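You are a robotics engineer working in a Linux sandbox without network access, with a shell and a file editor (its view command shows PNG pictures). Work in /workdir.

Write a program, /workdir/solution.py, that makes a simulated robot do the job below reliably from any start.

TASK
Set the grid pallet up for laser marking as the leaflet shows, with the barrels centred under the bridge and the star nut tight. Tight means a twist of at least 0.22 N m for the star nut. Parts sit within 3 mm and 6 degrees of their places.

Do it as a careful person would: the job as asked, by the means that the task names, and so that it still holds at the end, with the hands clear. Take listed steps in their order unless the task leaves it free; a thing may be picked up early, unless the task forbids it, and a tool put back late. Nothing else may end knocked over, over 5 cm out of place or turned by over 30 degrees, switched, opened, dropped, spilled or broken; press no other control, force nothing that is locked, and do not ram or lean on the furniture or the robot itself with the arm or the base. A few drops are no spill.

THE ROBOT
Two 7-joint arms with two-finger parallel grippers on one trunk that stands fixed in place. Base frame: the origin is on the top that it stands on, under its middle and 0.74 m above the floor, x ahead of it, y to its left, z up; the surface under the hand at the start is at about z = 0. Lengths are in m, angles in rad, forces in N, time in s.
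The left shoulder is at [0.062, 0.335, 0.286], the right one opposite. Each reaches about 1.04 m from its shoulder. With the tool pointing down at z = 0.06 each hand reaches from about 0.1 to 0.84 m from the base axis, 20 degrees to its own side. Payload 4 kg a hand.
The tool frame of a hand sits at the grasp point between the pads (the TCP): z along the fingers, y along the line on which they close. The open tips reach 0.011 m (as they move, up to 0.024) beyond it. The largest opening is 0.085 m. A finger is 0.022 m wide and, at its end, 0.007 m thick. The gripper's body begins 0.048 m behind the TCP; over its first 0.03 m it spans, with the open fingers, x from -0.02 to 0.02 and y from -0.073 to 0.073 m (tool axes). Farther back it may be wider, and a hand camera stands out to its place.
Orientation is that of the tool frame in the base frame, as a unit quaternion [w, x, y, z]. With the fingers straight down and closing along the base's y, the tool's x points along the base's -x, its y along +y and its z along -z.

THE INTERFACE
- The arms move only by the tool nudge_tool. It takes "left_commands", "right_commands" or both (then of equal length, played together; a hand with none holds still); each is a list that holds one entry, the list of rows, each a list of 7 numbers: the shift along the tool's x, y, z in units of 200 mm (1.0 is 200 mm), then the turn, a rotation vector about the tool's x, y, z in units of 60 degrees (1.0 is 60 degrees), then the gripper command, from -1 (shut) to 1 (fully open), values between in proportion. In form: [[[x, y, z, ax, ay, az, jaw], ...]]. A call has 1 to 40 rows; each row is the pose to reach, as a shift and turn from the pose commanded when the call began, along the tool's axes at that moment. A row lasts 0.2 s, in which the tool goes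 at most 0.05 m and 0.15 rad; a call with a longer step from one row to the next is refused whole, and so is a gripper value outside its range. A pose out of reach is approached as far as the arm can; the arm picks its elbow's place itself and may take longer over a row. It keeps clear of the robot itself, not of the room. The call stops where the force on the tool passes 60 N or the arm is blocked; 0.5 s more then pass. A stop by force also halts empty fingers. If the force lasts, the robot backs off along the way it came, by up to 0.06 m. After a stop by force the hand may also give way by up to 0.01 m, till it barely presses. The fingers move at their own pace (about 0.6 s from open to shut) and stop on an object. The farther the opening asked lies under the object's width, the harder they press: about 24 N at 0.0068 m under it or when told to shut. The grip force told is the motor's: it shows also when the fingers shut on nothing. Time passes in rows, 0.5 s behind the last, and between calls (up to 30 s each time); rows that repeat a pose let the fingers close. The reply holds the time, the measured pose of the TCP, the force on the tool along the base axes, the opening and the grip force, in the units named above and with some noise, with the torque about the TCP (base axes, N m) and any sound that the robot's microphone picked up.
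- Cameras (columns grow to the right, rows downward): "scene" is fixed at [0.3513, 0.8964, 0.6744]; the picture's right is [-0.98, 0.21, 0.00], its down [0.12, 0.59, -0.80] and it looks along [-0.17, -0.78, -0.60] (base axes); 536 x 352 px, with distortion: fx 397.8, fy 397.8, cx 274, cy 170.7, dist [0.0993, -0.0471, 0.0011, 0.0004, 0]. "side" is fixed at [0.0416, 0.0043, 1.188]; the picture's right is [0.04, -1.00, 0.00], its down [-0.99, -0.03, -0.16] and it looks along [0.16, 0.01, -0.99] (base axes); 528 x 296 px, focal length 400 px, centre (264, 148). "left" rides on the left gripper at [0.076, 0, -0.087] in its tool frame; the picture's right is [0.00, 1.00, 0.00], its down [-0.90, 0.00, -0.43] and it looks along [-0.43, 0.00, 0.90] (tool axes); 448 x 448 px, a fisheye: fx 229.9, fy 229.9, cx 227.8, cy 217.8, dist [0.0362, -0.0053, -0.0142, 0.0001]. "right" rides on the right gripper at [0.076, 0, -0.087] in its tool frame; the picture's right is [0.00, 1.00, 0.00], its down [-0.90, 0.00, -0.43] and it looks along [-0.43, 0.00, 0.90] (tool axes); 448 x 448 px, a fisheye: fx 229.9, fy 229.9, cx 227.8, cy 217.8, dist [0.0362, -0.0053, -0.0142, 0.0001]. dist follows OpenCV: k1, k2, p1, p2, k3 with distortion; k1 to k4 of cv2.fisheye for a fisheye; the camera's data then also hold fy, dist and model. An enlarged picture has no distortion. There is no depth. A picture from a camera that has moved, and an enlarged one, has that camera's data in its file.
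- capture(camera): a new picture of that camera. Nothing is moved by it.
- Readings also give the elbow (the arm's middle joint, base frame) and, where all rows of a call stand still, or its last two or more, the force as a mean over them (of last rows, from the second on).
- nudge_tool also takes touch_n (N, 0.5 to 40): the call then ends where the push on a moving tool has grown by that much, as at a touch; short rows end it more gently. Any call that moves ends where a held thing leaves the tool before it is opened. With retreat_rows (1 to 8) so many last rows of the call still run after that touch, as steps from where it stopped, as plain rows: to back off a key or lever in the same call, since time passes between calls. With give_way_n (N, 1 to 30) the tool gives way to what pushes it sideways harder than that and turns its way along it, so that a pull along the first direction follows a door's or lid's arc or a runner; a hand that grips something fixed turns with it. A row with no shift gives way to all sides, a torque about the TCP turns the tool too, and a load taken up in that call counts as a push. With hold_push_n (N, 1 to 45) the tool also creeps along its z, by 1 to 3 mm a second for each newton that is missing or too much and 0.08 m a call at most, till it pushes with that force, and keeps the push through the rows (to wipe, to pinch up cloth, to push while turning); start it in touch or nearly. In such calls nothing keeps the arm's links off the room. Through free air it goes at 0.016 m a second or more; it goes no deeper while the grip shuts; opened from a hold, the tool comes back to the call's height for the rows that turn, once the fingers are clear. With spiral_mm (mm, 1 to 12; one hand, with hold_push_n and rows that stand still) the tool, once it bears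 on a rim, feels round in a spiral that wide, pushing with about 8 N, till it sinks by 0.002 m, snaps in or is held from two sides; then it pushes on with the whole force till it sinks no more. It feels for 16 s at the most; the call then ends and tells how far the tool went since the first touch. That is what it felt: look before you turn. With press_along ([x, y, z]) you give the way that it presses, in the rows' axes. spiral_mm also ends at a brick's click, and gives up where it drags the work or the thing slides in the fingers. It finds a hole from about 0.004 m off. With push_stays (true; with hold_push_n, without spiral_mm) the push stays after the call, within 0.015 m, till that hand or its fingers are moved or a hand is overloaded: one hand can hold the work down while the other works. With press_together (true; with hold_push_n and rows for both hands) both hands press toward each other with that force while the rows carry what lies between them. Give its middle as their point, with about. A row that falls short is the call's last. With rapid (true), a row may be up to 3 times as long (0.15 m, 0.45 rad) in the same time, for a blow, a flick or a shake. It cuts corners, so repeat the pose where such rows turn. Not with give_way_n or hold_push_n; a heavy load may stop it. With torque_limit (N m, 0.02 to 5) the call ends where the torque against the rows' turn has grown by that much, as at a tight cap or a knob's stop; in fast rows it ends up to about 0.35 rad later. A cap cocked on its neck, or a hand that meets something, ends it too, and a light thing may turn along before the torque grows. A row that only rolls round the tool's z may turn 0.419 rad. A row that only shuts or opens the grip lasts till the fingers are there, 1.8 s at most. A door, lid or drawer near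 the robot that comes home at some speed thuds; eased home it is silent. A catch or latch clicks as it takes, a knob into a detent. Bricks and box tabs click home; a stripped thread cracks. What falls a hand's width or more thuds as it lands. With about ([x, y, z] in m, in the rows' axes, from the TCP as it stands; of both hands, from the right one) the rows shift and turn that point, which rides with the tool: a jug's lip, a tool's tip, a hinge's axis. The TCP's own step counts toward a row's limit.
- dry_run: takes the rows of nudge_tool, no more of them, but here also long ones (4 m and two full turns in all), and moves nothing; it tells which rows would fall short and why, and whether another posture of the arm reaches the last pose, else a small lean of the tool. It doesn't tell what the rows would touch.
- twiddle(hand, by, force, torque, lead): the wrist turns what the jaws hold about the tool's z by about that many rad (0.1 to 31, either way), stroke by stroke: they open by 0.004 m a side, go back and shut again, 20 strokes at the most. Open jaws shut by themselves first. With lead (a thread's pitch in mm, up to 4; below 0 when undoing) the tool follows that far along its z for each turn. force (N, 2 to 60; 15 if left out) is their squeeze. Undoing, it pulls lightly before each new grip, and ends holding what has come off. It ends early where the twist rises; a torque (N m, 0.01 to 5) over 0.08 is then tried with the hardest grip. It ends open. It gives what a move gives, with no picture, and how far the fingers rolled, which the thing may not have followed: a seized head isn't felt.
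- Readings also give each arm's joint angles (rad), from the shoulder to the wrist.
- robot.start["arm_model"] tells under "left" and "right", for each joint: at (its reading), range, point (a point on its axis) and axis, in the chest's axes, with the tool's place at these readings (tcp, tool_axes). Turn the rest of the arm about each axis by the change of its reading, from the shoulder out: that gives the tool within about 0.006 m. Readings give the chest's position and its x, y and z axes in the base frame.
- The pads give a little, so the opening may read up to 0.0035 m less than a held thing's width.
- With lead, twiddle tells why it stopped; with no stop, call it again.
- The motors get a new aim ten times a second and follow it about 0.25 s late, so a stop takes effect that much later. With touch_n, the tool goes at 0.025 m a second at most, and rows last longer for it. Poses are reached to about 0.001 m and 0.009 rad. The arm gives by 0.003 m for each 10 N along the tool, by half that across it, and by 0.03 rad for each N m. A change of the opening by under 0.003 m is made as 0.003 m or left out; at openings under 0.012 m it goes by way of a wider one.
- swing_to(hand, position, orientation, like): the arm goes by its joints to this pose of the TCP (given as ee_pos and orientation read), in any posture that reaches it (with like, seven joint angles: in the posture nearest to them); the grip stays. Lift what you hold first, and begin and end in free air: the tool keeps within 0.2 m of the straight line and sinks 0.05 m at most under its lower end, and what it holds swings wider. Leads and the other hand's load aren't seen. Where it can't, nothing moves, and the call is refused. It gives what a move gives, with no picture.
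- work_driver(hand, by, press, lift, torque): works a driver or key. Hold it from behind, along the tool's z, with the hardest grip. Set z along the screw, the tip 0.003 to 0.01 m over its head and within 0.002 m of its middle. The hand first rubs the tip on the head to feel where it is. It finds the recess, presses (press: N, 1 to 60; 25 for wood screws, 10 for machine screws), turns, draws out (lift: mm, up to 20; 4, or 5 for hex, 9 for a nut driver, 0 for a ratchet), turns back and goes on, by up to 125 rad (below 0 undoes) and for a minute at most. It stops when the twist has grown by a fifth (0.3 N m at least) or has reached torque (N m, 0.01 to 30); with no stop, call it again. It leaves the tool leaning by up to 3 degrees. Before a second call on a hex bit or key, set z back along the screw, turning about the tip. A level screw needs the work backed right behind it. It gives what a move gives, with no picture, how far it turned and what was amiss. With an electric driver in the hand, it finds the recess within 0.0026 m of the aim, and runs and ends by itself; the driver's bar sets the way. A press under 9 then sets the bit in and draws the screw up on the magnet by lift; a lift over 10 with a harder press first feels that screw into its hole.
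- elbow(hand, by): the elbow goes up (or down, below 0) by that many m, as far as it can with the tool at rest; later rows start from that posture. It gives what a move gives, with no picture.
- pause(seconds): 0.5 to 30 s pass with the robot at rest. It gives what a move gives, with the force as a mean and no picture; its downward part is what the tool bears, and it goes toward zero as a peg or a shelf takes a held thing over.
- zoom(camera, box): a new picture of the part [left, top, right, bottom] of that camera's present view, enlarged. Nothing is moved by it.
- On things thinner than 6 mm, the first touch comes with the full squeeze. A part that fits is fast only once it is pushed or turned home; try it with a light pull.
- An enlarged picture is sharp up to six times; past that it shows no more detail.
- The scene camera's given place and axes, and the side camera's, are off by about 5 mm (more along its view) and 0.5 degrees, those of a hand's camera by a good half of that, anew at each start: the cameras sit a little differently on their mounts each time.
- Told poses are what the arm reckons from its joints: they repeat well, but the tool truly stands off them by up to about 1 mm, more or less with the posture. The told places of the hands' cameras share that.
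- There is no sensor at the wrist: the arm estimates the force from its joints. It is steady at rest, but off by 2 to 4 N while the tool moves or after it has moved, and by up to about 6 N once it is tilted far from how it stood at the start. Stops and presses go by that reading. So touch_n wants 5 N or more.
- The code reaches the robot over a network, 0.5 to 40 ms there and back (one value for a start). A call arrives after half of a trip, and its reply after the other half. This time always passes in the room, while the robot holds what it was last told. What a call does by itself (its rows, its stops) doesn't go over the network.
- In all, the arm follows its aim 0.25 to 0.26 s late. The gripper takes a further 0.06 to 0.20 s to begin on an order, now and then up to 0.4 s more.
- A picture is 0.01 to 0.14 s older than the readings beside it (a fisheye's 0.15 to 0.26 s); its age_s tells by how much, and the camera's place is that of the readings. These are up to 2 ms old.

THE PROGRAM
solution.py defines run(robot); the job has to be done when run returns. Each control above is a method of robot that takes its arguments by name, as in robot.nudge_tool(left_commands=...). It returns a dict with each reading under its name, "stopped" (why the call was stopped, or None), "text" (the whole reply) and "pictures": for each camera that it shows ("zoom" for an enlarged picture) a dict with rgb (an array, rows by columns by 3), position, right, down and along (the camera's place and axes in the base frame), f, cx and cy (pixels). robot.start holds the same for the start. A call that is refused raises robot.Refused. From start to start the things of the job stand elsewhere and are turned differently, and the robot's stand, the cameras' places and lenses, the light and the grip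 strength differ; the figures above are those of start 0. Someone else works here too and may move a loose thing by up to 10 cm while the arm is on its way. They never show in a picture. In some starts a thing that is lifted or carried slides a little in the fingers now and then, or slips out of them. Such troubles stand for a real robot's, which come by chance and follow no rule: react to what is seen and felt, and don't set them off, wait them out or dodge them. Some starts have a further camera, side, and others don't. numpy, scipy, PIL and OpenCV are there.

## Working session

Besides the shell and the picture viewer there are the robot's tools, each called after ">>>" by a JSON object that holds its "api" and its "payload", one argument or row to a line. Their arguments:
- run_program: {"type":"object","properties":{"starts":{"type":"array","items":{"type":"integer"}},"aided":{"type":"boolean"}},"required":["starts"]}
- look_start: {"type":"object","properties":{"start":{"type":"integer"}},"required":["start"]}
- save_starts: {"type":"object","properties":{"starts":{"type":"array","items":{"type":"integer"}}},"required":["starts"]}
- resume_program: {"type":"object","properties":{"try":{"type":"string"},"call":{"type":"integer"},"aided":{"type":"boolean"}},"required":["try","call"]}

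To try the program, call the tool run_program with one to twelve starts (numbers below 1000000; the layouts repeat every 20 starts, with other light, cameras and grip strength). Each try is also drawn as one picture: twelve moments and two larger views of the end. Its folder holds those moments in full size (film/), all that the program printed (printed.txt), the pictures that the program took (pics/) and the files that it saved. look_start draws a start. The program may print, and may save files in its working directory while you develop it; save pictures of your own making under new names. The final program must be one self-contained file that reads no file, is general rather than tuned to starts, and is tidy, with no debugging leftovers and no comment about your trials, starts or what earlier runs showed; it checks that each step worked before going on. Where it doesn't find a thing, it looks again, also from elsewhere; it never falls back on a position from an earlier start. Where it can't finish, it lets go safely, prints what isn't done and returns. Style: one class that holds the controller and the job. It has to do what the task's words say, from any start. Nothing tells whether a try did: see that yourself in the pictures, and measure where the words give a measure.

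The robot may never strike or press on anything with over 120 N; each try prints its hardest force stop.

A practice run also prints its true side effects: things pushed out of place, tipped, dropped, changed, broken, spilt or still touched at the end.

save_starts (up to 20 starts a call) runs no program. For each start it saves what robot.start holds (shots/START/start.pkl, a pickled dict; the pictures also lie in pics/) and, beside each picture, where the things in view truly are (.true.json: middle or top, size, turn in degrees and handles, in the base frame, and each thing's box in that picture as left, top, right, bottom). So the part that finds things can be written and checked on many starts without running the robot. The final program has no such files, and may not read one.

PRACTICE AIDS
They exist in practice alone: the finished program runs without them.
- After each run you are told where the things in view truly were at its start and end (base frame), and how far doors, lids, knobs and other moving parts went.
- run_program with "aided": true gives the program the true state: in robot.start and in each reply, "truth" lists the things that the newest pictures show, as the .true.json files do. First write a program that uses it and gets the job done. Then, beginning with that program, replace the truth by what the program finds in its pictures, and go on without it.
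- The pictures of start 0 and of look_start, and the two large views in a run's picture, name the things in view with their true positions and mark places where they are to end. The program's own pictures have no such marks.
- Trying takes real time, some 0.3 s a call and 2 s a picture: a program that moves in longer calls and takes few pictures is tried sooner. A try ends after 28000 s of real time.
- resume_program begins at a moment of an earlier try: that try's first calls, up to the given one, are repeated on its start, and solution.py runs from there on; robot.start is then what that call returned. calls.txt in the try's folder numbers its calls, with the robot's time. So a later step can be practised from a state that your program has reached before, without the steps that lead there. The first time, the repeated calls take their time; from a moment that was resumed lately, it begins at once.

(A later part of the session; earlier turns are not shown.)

View /workdir/m.png

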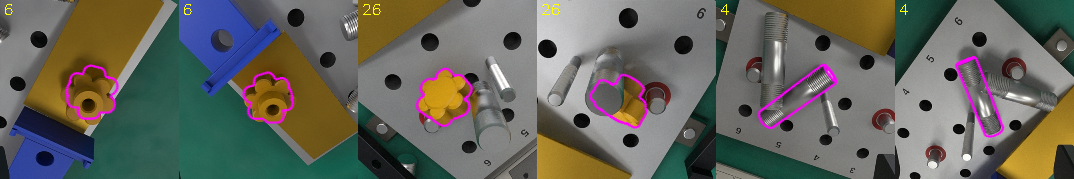

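```bash
cd /workdir && ls && wc -l src/*.py dbg.py && cat src/a_head.py && cat src/b_parts.py
```

```text
build.sh
cal.py
cals.pkl
dbg.py
dd.py
dev1.py
ed.py
fv.py
kin.py
ld.py
lg.sh
lib0.py
m.png
m1.png
m_scene.png
m_side.png
mont.py
ortho.py
pics
rf.py
runs
shots
solution.py
src
src_v1
start0
t0.py
t1.py
vc.py
vs.py
vt.py
vt1.py
vt2.py
vt3.py
vt4.py
vt5.py
vt6.py
vt7.py
vt8.py
x_drop.py
  124 src/a_head.py
  109 src/b_parts.py
  319 src/c_vision.py
  660 src/d_job.py
   57 dbg.py
 1269 total
"""Set the grid pallet up for laser marking, in the order of the leaflet.

Four pins go into the ringed holes, the vee block onto the red pins and the nest onto the blue
ones, the tag into the nest, the barrels into the vees, the bridge onto the stud, and the star nut
is screwed down on it.

The hand cameras are calibrated on the pallet's hole grid. Each part is found by its shape, measured
again in the fingers just above its place, set down by touch and looked at afterwards.
Lengths are in m and angles in rad; a pose is a 4 x 4 matrix.
"""
import itertools
from types import SimpleNamespace

import cv2
import numpy as np
from scipy import ndimage
from scipy.optimize import least_squares
from scipy.spatial import ConvexHull
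from scipy.spatial.transform import Rotation

MM = 0.001
HANDS = ("left", "right")
SIDE = {"left": 1, "right": -1}
OTHER = {"left": "right", "right": "left"}


# ------------------------------------------------------------------------------------ geometry

def shift(x=0.0, y=0.0, z=0.0):
    pose = np.eye(4)
    pose[:3, 3] = x, y, z
    return pose


def turn(axis, angle):
    i, j = {"x": (1, 2), "y": (2, 0), "z": (0, 1)}[axis]
    pose = np.eye(4)
    pose[i, i] = pose[j, j] = np.cos(angle)
    pose[j, i], pose[i, j] = np.sin(angle), -np.sin(angle)
    return pose


def twist(step):
    """Pose of a shift and a rotation vector; several steps give several poses."""
    step = np.asarray(step, float)
    pose = np.broadcast_to(np.eye(4), step.shape[:-1] + (4, 4)).copy()
    pose[..., :3, :3] = Rotation.from_rotvec(step[..., 3:]).as_matrix()
    pose[..., :3, 3] = step[..., :3]
    return pose


def step_between(start, end):
    """Shift and rotation vector from one pose to another, in the axes of the first."""
    pose = np.linalg.inv(start) @ end
    return np.r_[pose[:3, 3], Rotation.from_matrix(pose[:3, :3]).as_rotvec()]


def apply(pose, points):
    return np.asarray(points, float) @ pose[:3, :3].T + pose[:3, 3]


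def heading(pose):
    return np.arctan2(pose[1, 0], pose[0, 0])


def apart(a, b):
    """Distance of two poses as seen from above."""
    return np.hypot(*(a[:2, 3] - b[:2, 3]))


def hand_pose(point, yaw, lean=0.0):
    """Fingers down at a point, the camera on the side `yaw`; `lean` lowers the camera's side."""
    return shift(*point) @ turn("z", yaw) @ turn("y", lean) @ turn("x", np.pi)


def tip_reach(width):
    """How far the finger tips stand beyond the TCP at this opening."""
    return 0.024 - 0.057 + np.sqrt(0.057 ** 2 - (width / 2 - 0.0058) ** 2)


def packed(boxes):
    """Boxes, each a pose, half sizes and a rounding added to these, as three arrays."""
    return tuple(np.array(column) for column in zip(*boxes))


def box_distance(points, boxes):
    """Distance of each point to each of the packed boxes; below 0 inside."""
    poses, halves, roundings = boxes
    beyond = np.abs((points - poses[:, None, :3, 3]) @ poses[:, :3, :3]) - halves[:, None]
    outside = np.sqrt((np.maximum(beyond, 0) ** 2).sum(axis=2))
    return (outside + np.minimum(beyond.max(axis=2), 0)).T - roundings


def rod(start, end, radius):
    """A capsule as a box for box_distance."""
    start, end = np.array(start, float), np.array(end, float)
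    pose = shift(*(start + end) / 2)
    pose[:3, :3] = Rotation.align_vectors([end - start], [[0, 0, 1]])[0].as_matrix()
    return pose, (0, 0, np.linalg.norm(end - start) / 2), radius


def finger_boxes(tool, width):
    """The fingers and the gripper's body as boxes that block its camera's view."""
    tip, half = tip_reach(width), width / 2
    boxes = [(tool @ shift(z=-0.075), (0.02, 0.073, 0.027), 0.0)]
    for side in (1, -1):
        boxes += [(tool @ shift(0, side * (half + 0.007), tip - 0.04), (0.011, 0.0065, 0.04), 0.0),
                  (tool @ shift(0, side * (half + 0.025), tip - 0.06), (0.018, 0.02, 0.02), 0.0)]
    return boxes


def hand_balls(width):
    """Balls (x, y, z, radius) in the tool frame that fill the gripper, its camera and the wrist."""
    tip, half = tip_reach(width), width / 2
    finger = [(x, half + 0.003, tip - 0.003, 0.003) for x in (-0.008, 0, 0.008)]
    finger += [(x, half + 0.0065, tip - z, 0.0065)
               for x in (-0.005, 0.005) for z in (0.013, 0.023, 0.033)]
    finger += [(x, half + 0.016, tip - 0.052, 0.012) for x in (-0.005, 0.005)]
    finger += [(0, 0.034 + half / 2, -0.047, 0.018), (0, 0.052, -0.067, 0.021),
               (0.06, 0.03, -0.153, 0.025)]
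    middle = [(0, 0, -0.072, 0.024), (-0.045, 0, -0.1, 0.022), (0.08, 0, -0.1, 0.021)]
    middle += [(0, 0, -z, 0.042) for z in (0.12, 0.16, 0.2, 0.25)]
    return np.vstack([finger, np.array(finger) * (1, -1, 1, 1), middle])


# --------------------------------------------------------------------------------------- parts

def brick(x0, x1, y, z0, z1):
    """Corners of a box, given in mm, that reaches y to either side."""
    return np.array(list(itertools.product((x0, x1), (-y, y), (z0, z1)))) * MM


def circle(radius, z, x=0.0, y=0.0):
    """Points of a level circle, given in mm."""
    angle = np.linspace(0, 2 * np.pi, 24, endpoint=False)
    return np.c_[x + radius * np.cos(angle), y + radius * np.sin(angle), np.full(24, z)] * MM


def lathed(*rings, x=0.0, y=0.0):
    """An upright round body from its rings (radius, z), given in mm."""
    return np.vstack([circle(radius, z, x, y) for radius, z in rings])


def both_ends(*solids):
    return [solid * (sign, 1, 1) for solid in solids for sign in (1, -1)]


def shape(name, solids, rims, colour, rests=(), **more):
    """A thing as convex solids and as rims: circles that run anticlockwise when they are in view.

    colour is the map of colour_maps that shows it, and period the turn after which it looks the
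    same. rests are its other ways to lie, each with the quarter turns that bring it upright.
    jaws are the ways in which the pads hold it, the usual one first.
    """
    corners = np.vstack(solids)
    low, high = corners.min(axis=0), corners.max(axis=0)
    middle = (low + high) / 2
    poses = [pose @ shift(*-middle) for pose in [np.eye(4)] + [pose for pose, _ in rests]]
    usual = dict(period=np.pi, rounding=0.0, axle=None, coloured=colour in ("red", "blue", "yellow", "knob"))
    return SimpleNamespace(
        name=name, solids=solids, rims=rims, colour=colour, corners=corners, middle=middle,
        half=(high - low) / 2, turns=[0] + [turns for _, turns in rests],
        rests=[shift(z=-apply(pose, corners)[:, 2].min()) @ pose for pose in poses],
        **{**usual, **more})


def jaw(axes, width, offsets, heights):
    """The lines on which the pads can close, their opening and the spots for their middle, in mm."""
    spots = [(sign * offset * MM, 0, height * MM) for height in heights for offset in offsets
             for sign in ((1, -1) if offset else (1,))]
    return SimpleNamespace(axes=np.vstack([axes, np.negative(axes)]), width=width * MM, spots=spots)


def spokes(count, first=0.0):
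    angle = first + np.arange(count) * np.pi / count
    return np.c_[np.cos(angle), np.sin(angle), np.zeros(count)]


def boxes_of(kind, pose):
    """A thing as boxes for box_distance."""
    solids = [kind.corners] if kind.rounding else kind.solids
    return [(pose @ shift(*(solid.min(axis=0) + solid.max(axis=0)) / 2),
             np.ptp(solid, axis=0) / 2 - kind.rounding, kind.rounding) for solid in solids]


GRID = np.array(list(itertools.product(np.arange(-60, 61, 40), np.arange(-100, 101, 40))))
TOP = 0.02                      # height of the pallet's face
STUD_TOP = 0.085
HOLES = np.c_[GRID * MM, np.full(len(GRID), TOP)]
X, Y, Z = np.eye(3)
LYING, ON_SIDE, OVER = turn("y", np.pi / 2), turn("x", np.pi / 2), turn("x", np.pi)
TUMBLED = [(LYING, 1), (ON_SIDE, 2), (OVER, 2)]

PALLET = shape("pallet", [brick(-92, 92, 130, 0, 20), brick(-12, 12, 152, 0, 9)],
               [circle(6.2, 20, *at) for at in GRID], "metal")
LEAFLET = shape("leaflet", [brick(0, 40, 210, 0, 1)], [], "sheet")
RACK = shape("pin rack", [brick(-85, 85, 15, 0, 13)], [], "grey")
TRAY = shape("tray", [brick(-108, 108, 30, 0, 5)], [], "sheet")
PIN = shape("locating pin", [lathed((4.65, 0), (6, 1.4), (6, 28.6), (4.65, 30))],
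            [circle(4.65, 30), circle(6, 28.6), circle(4.65, 0)[::-1], circle(6, 1.4)[::-1]],
            "steel", [(LYING, 1)], rounding=0.004, period=np.pi / 8, axle=Z,
            jaws=[jaw(spokes(8), 12, [0], [24, 19, 15, 11, 6]), jaw(Z, 30, [0], [15])])
VEE = shape("vee block",
            [brick(-74, 74, 20, 0, 20)] + both_ends(
                np.vstack([brick(19, 30, 20, 19, 20), brick(19, 22, 20, 27, 28)]),
                np.vstack([brick(30, 41, 20, 19, 20), brick(38, 41, 20, 27, 28)])),
            [circle(6.5, 20, -60), circle(5, 20), circle(6.5, 20, 60)], "red", TUMBLED,
            jaws=[jaw(Y, 40, [0, 15, 30, 55], [11]), jaw(Z, 20, [0, 60], [10])])
NEST = shape("plate nest",
             [brick(-50, 50, 19, 0, 20)] + both_ends(
                 brick(49.5, 59.5, 29.5, 0, 22), brick(56, 59.5, 29.5, 0, 26.4),
                 brick(50, 56, 1.5, 0, 26.4) + (0, 0.028, 0),
                 brick(50, 56, 1.5, 0, 26.4) - (0, 0.028, 0)),
             [circle(6.5, 20, -40), circle(6.5, 20, 40)], "blue", TUMBLED,
             jaws=[jaw(Y, 38, [0, 20, 32], [11]), jaw(Z, 20, [0, 25], [10])])
TAG = shape("blank tag", [brick(-55, 55, 25, 0, 3)], [], "yellow",
            jaws=[jaw(Y, 50, [0, 20, 35], [1])])
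BARREL = shape("sensor barrel", [apply(LYING, lathed((8, -35), (9, -34), (9, 34), (8, 35)))],
               [apply(LYING, circle(8, 35)), apply(LYING, circle(8, -35)[::-1])],
               "steel", [(LYING, 1)], rounding=0.007, axle=X,
               jaws=[jaw(spokes(8)[:, ::-1], 18, [0, 10, 18, 26], [2]), jaw(X, 70, [0], [2])])
BRIDGE = shape("clamp bridge", [brick(-47, 47, 10, 9, 19)] + both_ends(brick(40, 47, 10, 0, 10)),
               [circle(4.8, 19), brick(-47, 47, 10, 19, 19)[[0, 4, 6, 2]]], "dark", TUMBLED,
               jaws=[jaw(Y, 20, [0, 15, 30], [13]), jaw(Z, 10, [0, 24], [14])])
NUT = shape("star nut",
            [lathed((9, 0), (9, 11)), lathed((12.5, 10), (12.5, 24), (11.3, 25))] + [
                lathed((4.6, 10), (6, 11.4), (6, 22.6), (4.6, 24),
                       x=13 * np.cos(at), y=13 * np.sin(at))
                for at in np.arange(6) * np.pi / 3],
            [], "knob", [(ON_SIDE, 1), (OVER, 2)], rounding=0.01, period=np.pi / 3,
            jaws=[jaw(spokes(3, np.pi / 6), 34.5, [0], [15]), jaw(spokes(3), 38, [0], [15]),
                  jaw(Z, 25, [0], [12.5])])
KIT = [(VEE, 1), (NEST, 1), (TAG, 1), (NUT, 1), (BARREL, 2), (BRIDGE, 1), (PIN, 4)]
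```

```bash
cd /workdir && cat src/c_vision.py
```

```text
# -------------------------------------------------------------------------------------- vision

def project(picture, points):
    """Pixels of points of the base frame."""
    x, y, z = np.moveaxis((points - picture.pose[:3, 3]) @ picture.pose[:3, :3], -1, 0)
    if picture.fisheye is None:
        scale = picture.f / np.maximum(z, 1e-3)
    else:
        aside = np.hypot(x, y) + 1e-9
        angle = np.minimum(np.arctan2(aside, z), 1.2)
        scale = picture.f * angle * np.polyval([*picture.fisheye[::-1], 1], angle ** 2) / aside
    return np.stack([picture.cx + scale * x, picture.cy + scale * y], axis=-1)


def in_view(picture, points, margin=0.0):
    """Which points lie in the picture and not behind one of the boxes that block its view."""
    pixels = project(picture, points)
    size = np.array(picture.rgb.shape[1::-1])
    seen = ((pixels > 3) & (pixels < size - 4)).all(axis=-1)
    if picture.fisheye is not None:
        seen &= np.linalg.norm(pixels - (picture.cx, picture.cy), axis=-1) < 0.52 * size[0]
    for pose, half, rounding in picture.blinds:
        eye = (picture.pose[:3, 3] - pose[:3, 3]) @ pose[:3, :3]
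        rays = (points - picture.pose[:3, 3]) @ pose[:3, :3] + 1e-9
        half = np.add(half, rounding + margin)
        a, b = (-half - eye) / rays, (half - eye) / rays
        enter, leave = np.minimum(a, b).max(axis=-1), np.maximum(a, b).min(axis=-1)
        seen &= (enter > leave) | (enter > 1) | (leave < 0)
    return seen


def colour_at(picture, points, image=None):
    """What the picture, or an image of its size, shows at points of the base frame."""
    pixels = np.atleast_2d(project(picture, points)).astype(np.float32)
    maps = pixels if pixels.ndim == 3 else pixels[None]
    values = cv2.remap(picture.rgb if image is None else image, maps[..., 0], maps[..., 1],
                       cv2.INTER_LINEAR, borderMode=cv2.BORDER_REPLICATE)
    return values if pixels.ndim == 3 else values[0]


def colour_maps(rgb, pixel):
    """How much each pixel, of this size on the bench, looks like the mat or like a kind of thing."""
    def ramp(value, low, high):
        return np.clip((value - low) / (high - low), 0, 1)

    r, g, b = np.moveaxis(cv2.GaussianBlur(rgb, (0, 0), 0.6), -1, 0)
    total = r + g + b + 20
    maps = {"red": ramp((r - 2 * g + b) / total, 0.1, 0.4) * ramp((r - b) / total, 0.0, 0.15),
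            "blue": ramp((b - np.maximum(r, g)) / total, 0.05, 0.22),
            "yellow": ramp((np.minimum(r, 1.3 * g) - b) / total, 0.08, 0.22)}
    maps["yellow"] *= 1 - ramp((r - 2 * g + b) / total, 0.15, 0.3)
    maps["mat"] = ramp((g - r) / (g + r + 12), 0.07, 0.2) * (1 - maps["blue"])
    maps["grey"] = np.clip(1 - sum(maps.values()), 0, 1)
    on_mat = np.float32(maps["mat"] > 0.9)
    usual = np.median(g[on_mat > 0]) if on_mat.sum() > 500 else 110
    nearby = ((cv2.GaussianBlur(g * on_mat, (0, 0), 7) + 0.05 * usual)
              / (cv2.GaussianBlur(on_mat, (0, 0), 7) + 0.05))
    light = ramp(total / 3 / nearby, 0.7, 0.95)
    maps["metal"], maps["dark"] = maps["grey"] * light, maps["grey"] * (1 - light)
    scale = max(0.0011 / pixel, 1.0)
    calm = scale * ndimage.gaussian_gradient_magnitude(np.log(total), 0.9 * scale) < 0.022
    for name, colour, size in (("steel", "metal", 0.018), ("knob", "yellow", 0.04)):
        # a small part stands out from a wide face of its own colour by its gleams and shades
        inner = ndimage.distance_transform_edt(calm & (maps[colour] > 0.5)) > 1.5 * scale
        faces = ndimage.label(inner)[0]
        wide = inner & (np.bincount(faces.ravel())[faces] > (size / pixel) ** 2)
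        maps[name] = maps[colour] * (1 - cv2.dilate(np.uint8(wide), cv2.getStructuringElement(
            cv2.MORPH_ELLIPSE, (2 * int(3.5 * scale) + 1,) * 2)))
    maps["sheet"] = 1 - maps["mat"]
    return maps


def stencils(kind, pose, cell):
    """Weights over a thing's footprint and over a band around it, for cv2.filter2D."""
    size = int((np.linalg.norm(apply(pose, kind.corners)[:, :2], axis=1).max() + 0.016) / cell)
    body = np.zeros((2 * size + 1,) * 2, np.uint8)
    for solid in kind.solids:
        hull = cv2.convexHull(np.float32(apply(pose, solid)[:, :2] / cell + size))
        cv2.fillConvexPoly(body, np.int32(hull * 16), 1, shift=4)
    inside = ndimage.distance_transform_edt(body) * cell > 0.002
    outside = ndimage.distance_transform_edt(1 - body) * cell
    band = np.float32((outside > 0.003) & (outside < 0.012))
    if kind is PALLET:          # its holes count as much as its outline
        holes = np.int32(np.round(apply(pose, HOLES)[:, :2] / cell + size))
        band[holes[:, 1], holes[:, 0]] = band.sum() / len(holes)
    if kind is LEAFLET:         # only its front edge and its two corners stand on the mat
        y, x = (np.indices(body.shape) - size) * cell
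        depth = x * pose[0, 0] + y * pose[1, 0]
        band *= np.where(depth > 0, 8.0, 1.0) * (depth < 0.02)
    return np.float32(inside / inside.sum()), np.float32(band / band.sum())


def search(pictures, kind, rests, centre, reach, cell=0.002):
    """Likely places of a kind within `reach` (x, y) of a centre, as (score, pose), the best first.

    The pictures are merged into views from straight above, at the height of its top in each rest.
    """
    x, y = (middle + np.arange(-half, half, cell) for middle, half in zip(centre, reach))
    points = np.stack(np.broadcast_arrays(x, y[:, None], TOP), axis=-1)
    weights = []
    for picture in pictures:
        coarse = points[1::3, 1::3]
        distance = np.linalg.norm(coarse - picture.pose[:3, 3], axis=-1)
        weight = in_view(picture, coarse, 0.004) * (picture.pose[2, 3] / distance) ** 3 / distance
        weights.append(cv2.resize(np.float32(weight), (len(x), len(y))) ** 2)

    def from_above(colour, height, unseen):
        level = np.dstack([points[..., :2], np.full(points.shape[:2], height)])
        return (sum(weight * colour_at(picture, level, picture.maps[colour])
                    for picture, weight in zip(pictures, weights) if weight.any())
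                + 0.01 * unseen) / (sum(weights) + 0.01)

    found = []
    for rest in rests:
        corners = apply(rest, kind.corners)
        on_end = kind.axle is not None and abs(rest[2, :3] @ kind.axle) > 0.9
        alike = from_above(kind.colour, max(corners[:, 2].max() - (0.001 if on_end else 0.004), 0), 0.3)
        period = kind.period if rest[2, 2] > 0.9 else np.pi
        count = 1 if on_end else max(int(period * np.abs(corners[:, :2]).max() / 0.008), 6)
        yaws = (np.arange(count) / count - 0.5) * period
        best, best_yaw = np.full(alike.shape, -1.0), np.zeros(alike.shape)
        for yaw in np.arange(-0.4, 0.41, 0.02) if kind is LEAFLET else yaws:
            inside, band = stencils(kind, turn("z", yaw) @ rest, cell)
            score = cv2.filter2D(alike, -1, inside - band, borderType=cv2.BORDER_CONSTANT)
            best_yaw[score > best] = yaw
            best = np.maximum(best, score)
        best = cv2.GaussianBlur(best, (0, 0), 0.7)
        peaks = (best == ndimage.maximum_filter(best, int(0.02 / cell))) & (best > 0.2)
        found += [(best[row, column], shift(x[column], y[row]) @ turn("z", best_yaw[row, column]) @ rest)
                  for row, column in np.argwhere(peaks)]
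    return sorted(found, key=lambda place: -place[0])


def skin(kind, count):
    """Points spread over a kind's surface, about its middle, and their normals."""
    hulls = [ConvexHull(solid) for solid in kind.solids]
    faces = np.vstack([hull.points[hull.simplices] for hull in hulls])
    areas = np.linalg.norm(np.cross(faces[:, 1] - faces[:, 0], faces[:, 2] - faces[:, 0]), axis=1)
    chosen = np.searchsorted(np.cumsum(areas), (np.arange(count) + 0.5) / count * areas.sum())
    points = np.einsum("pc,pci->pi", np.random.default_rng(0).dirichlet(np.ones(3), count), faces[chosen])
    normals = np.vstack([hull.equations for hull in hulls])[chosen, :3]
    beside = np.c_[points + 0.0005 * normals, np.ones(count)]
    bare = np.all([(beside @ hull.equations.T).max(axis=1) > 0 for hull in hulls], axis=0)
    return points[bare] - kind.middle, normals[bare]


def locate(pictures, kind, centre, solid):
    """The pose of a part that has fallen near a point, and the share of its edges that was found.

    For each way that it can lie, a swarm of poses seeks the one that best fills its silhouettes
    while it rests on the bench or on the solid boxes.
    """
    size = np.linalg.norm(kind.half) + 0.02
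    cell, corner = size / 30, np.array([centre[0] - size, centre[1] - size, -0.01])
    counts = 61, 61, int((0.08 + size) / cell)
    points = (corner + cell * np.moveaxis(np.indices(counts), 0, -1)).reshape(61, -1, 3)
    votes = [(in_view(picture, points) * (2 * colour_at(picture, points, picture.maps[kind.colour]) - 1))
             .reshape(counts) for picture in pictures]
    room = np.array([np.minimum(box_distance(part, solid).min(axis=1), part[:, 2])
                     for part in points]).reshape(counts)
    z = points[..., 2].reshape(counts)
    fall = z - cell - np.maximum.accumulate(np.where(room < 0.001, z, -1), axis=2)
    room = np.where(room > 0, np.maximum(room, fall), room)      # only what is under it bears it
    rays = np.array([picture.pose[:3, 3] - centre for picture in pictures])
    rays /= np.linalg.norm(rays, axis=1, keepdims=True)
    body, normals = skin(kind, 400)

    def merit(middles, turns):
        cells = ((body @ np.swapaxes(turns, 1, 2) + middles[:, None] - corner) / cell).T
        facing = np.abs(normals @ (rays @ turns).transpose(1, 2, 0))
        filled = np.mean([share * ndimage.map_coordinates(vote, cells, order=1)
                          for share, vote in zip(facing, votes)], axis=(0, 1))
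        return 2 * filled - 20 * np.abs(ndimage.map_coordinates(room, cells, order=1).min(axis=0))

    random, found = np.random.default_rng(0), []
    for rest in kind.rests:
        lever = np.abs(body @ rest[:3, :3].T).mean(axis=0)
        lever = np.r_[1, 1, 1, 2 * np.hypot(lever[[1, 0, 0]], lever[[2, 2, 1]])]
        states = random.uniform((-0.012, -0.012, 0, -0.3, -0.3, 0), (0.012, 0.012, 0.05, 0.3, 0.3, 6.3),
                                (1500, 6)) + (*centre[:2], apply(rest, kind.middle)[2], 0, 0, 0)
        for spread in 0.006 * 0.82 ** np.arange(14):
            turns = Rotation.from_euler("xyz", states[:, 3:]).as_matrix() @ rest[:3, :3]
            order = np.argsort(0.05 * np.hypot(*states[:, 3:5].T) - merit(states[:, :3], turns))[:40]
            states = np.repeat(states[order], 10, axis=0)
            states[1:] += random.normal(0, spread, (399, 6)) * random.random((399, 1)) / lever
        middle, guess, tilt = shift(*states[0, :3]), np.eye(4), min(0.003 / max(kind.half), 0.15)
        guess[:3, :3] = turns[order[0]]
        pose, share = fit(pictures, kind, middle @ guess @ shift(*-kind.middle), middle,
                          (0.002, 0.002, 0.002, tilt, tilt, tilt), (0.004, 0.004, 0.004, 0.1, 0.1, 0.1))
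        found.append((merit(apply(pose, [kind.middle]), pose[None, :3, :3])[0] + 0.7 * share
                      + 0.02 * (pose[2, 2] > 0.7), share, pose))
    _, share, pose = max(found, key=lambda place: place[0])
    locate.found = found
    return pose, share


def outline(picture, kind, pose):
    """Points on the edges of a thing that the picture shows, and their outward pixel normals."""
    def normals_of(pixels):
        along = np.roll(pixels, -1, axis=0) - pixels
        length = np.linalg.norm(along, axis=1) + 1e-9
        return np.c_[along[:, 1], -along[:, 0]] / length[:, None], length

    hulls = []
    for solid in [] if kind is PALLET else kind.solids:
        pixels = project(picture, apply(pose, solid))
        hulls.append(solid[cv2.convexHull(np.float32(pixels), returnPoints=False).ravel()])
    points, normals = [np.zeros((0, 3))], [np.zeros((0, 2))]
    for index, loop in enumerate(hulls + kind.rims):
        pixels = project(picture, apply(pose, loop))
        if index >= len(hulls) and cv2.contourArea(np.float32(pixels), oriented=True) > 0:
            continue
        normal, length = normals_of(pixels)
        ends = np.r_[0, np.cumsum(length)]
        count = int(np.clip(ends[-1] / 5, 12, 200))
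        place = np.interp((np.arange(count) + 0.5) / count * ends[-1], ends, np.arange(len(ends)))
        edge = place.astype(int)
        point = loop[edge] + (np.roll(loop, -1, axis=0) - loop)[edge] * (place - edge)[:, None]
        beside = project(picture, apply(pose, point)) + 1.5 * normal[edge]
        keep = in_view(picture, apply(pose, point))
        for other in hulls if index < len(hulls) else []:
            if other is not loop:
                corners = project(picture, apply(pose, other))
                keep &= np.einsum("pci,ci->pc", beside[:, None] - corners,
                                  normals_of(corners)[0]).max(axis=1) > 0
        points.append(point[keep])
        normals.append(normal[edge][keep])
    return np.vstack(points), np.vstack(normals)


def edge_finder(picture, kind, blur):
    """A function that tells how strong the kind's edge is at pixels, across given normals."""
    if kind.coloured:
        image = 2.5 * picture.maps[kind.colour][..., None]
    else:
        image = np.log(picture.rgb + 15)
        image = image + 1.5 * (image - image.mean(axis=2, keepdims=True))
    slopes = [blur / 1.2 * ndimage.gaussian_filter(image, (blur, blur, 0), order=order)
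              for order in ((0, 1, 0), (1, 0, 0))]

    def strength(pixels, normals):
        maps = np.float32(pixels)
        across = sum(cv2.remap(slope, maps[..., 0], maps[..., 1], cv2.INTER_LINEAR)
                     .reshape(*pixels.shape[:2], -1) * normals[..., axis, None]
                     for axis, slope in enumerate(slopes))
        return np.maximum(-across[..., 0], 0) if kind.coloured else np.linalg.norm(across, axis=-1)

    return strength


def fit(pictures, kind, guess, frame, span, trust):
    """Pose of a thing from its edges, and the share of them that was found.

    The search covers `span` around the guess and `trust` is how far the thing may be expected to
    stand off it, both as shifts and turns in the axes of `frame`.
    """
    to_frame, trust = np.linalg.inv(frame) @ guess, np.array(trust, float)
    finders = [edge_finder(picture, kind, 1.2) for picture in pictures]

    def edges(step):
        """For each picture that shows enough of the outline: its index, the points and their normals."""
        pose = frame @ twist(step) @ to_frame
        seen = [(index, *outline(picture, kind, pose)) for index, picture in enumerate(pictures)]
        return [edge for edge in seen if len(edge[1]) >= 12]

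    def pixels_at(steps, index, points):
        poses = frame @ twist(steps) @ to_frame
        return project(pictures[index],
                       points @ np.swapaxes(poses[:, :3, :3], 1, 2) + poses[:, None, :3, 3])

    def pull(step, index, points, normals):
        """How many pixels each point moves across its edge for a change of the step."""
        pixels = pixels_at(step + np.vstack([np.zeros(6), 1e-4 * np.eye(6)]), index, points)
        return pixels[0], np.einsum("kpi,pi->pk", pixels[1:] - pixels[0], normals) / 1e-4

    def settle(step):
        for window in (max(stride, 6), max(0.6 * stride, 5), 4, 3, 2.5, 2.5):
            offsets, profiles, slopes = np.arange(-window, window + 0.01, 0.25), [], []
            for index, points, normals in edges(step):
                pixels, slope = pull(step, index, points, normals)
                profiles.append(finders[index](pixels[:, None] + offsets[:, None] * normals[:, None],
                                               normals[:, None]))
                slopes.append(slope)
            if not profiles:
                return 0.0, step
            profile, slope = np.vstack(profiles), np.vstack(slopes)
            peak = (profile * np.exp(-0.5 * (offsets / (1.5 * window)) ** 2)).argmax(axis=1)
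            height, miss = profile[np.arange(len(peak)), peak], offsets[peak]
            weight = height ** 2 / (height ** 2 + 0.1 ** 2) * (np.abs(miss) < window)
            change = np.zeros(6)
            for _ in range(4):
                heed = weight / (1 + ((miss - slope @ change) / (0.35 * window)) ** 2) / 4
                change = np.linalg.solve(slope.T * heed @ slope + np.diag(1 / trust ** 2),
                                         slope.T * heed @ miss - step / trust ** 2)
            step = step + change
        return np.mean(weight * np.exp(-0.5 * ((miss - slope @ change) / 1.5) ** 2)), step

    few = [(index, points[::thin], normals[::thin]) for index, points, normals in edges(np.zeros(6))
           for thin in [len(points) * len(pictures) // 120 + 1]]
    if not few:
        return guess, 0.0
    pace = np.percentile(np.abs(np.vstack([pull(np.zeros(6), *edge)[1] for edge in few])), 85, axis=0)
    for stride in np.arange(3.5, 20):       # pixels from one tried pose to the next
        counts = np.round(np.array(span) * pace / stride).astype(int)
        if np.prod(2 * counts + 1) < 12000:
            break
    steps = np.array(list(itertools.product(
        *[np.linspace(-s, s, 2 * n + 1) if n else [0.0] for s, n in zip(span, counts)])))
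    seen = np.hstack([edge_finder(pictures[index], kind, stride / 2.5)(
        pixels_at(steps, index, points), normals[None]) for index, points, normals in few])
    scores = (seen / (seen + 0.1)).mean(axis=1)
    results = []
    while len(results) < 4 and scores.max() > 0:
        step = steps[scores.argmax()]
        results.append(settle(step))
        scores[(np.abs(steps - step) * pace).max(axis=1) < 2.5 * stride] = 0
    share, step = max(results, key=lambda result: result[0], default=(0.0, np.zeros(6)))
    return frame @ twist(step) @ to_frame, share
```

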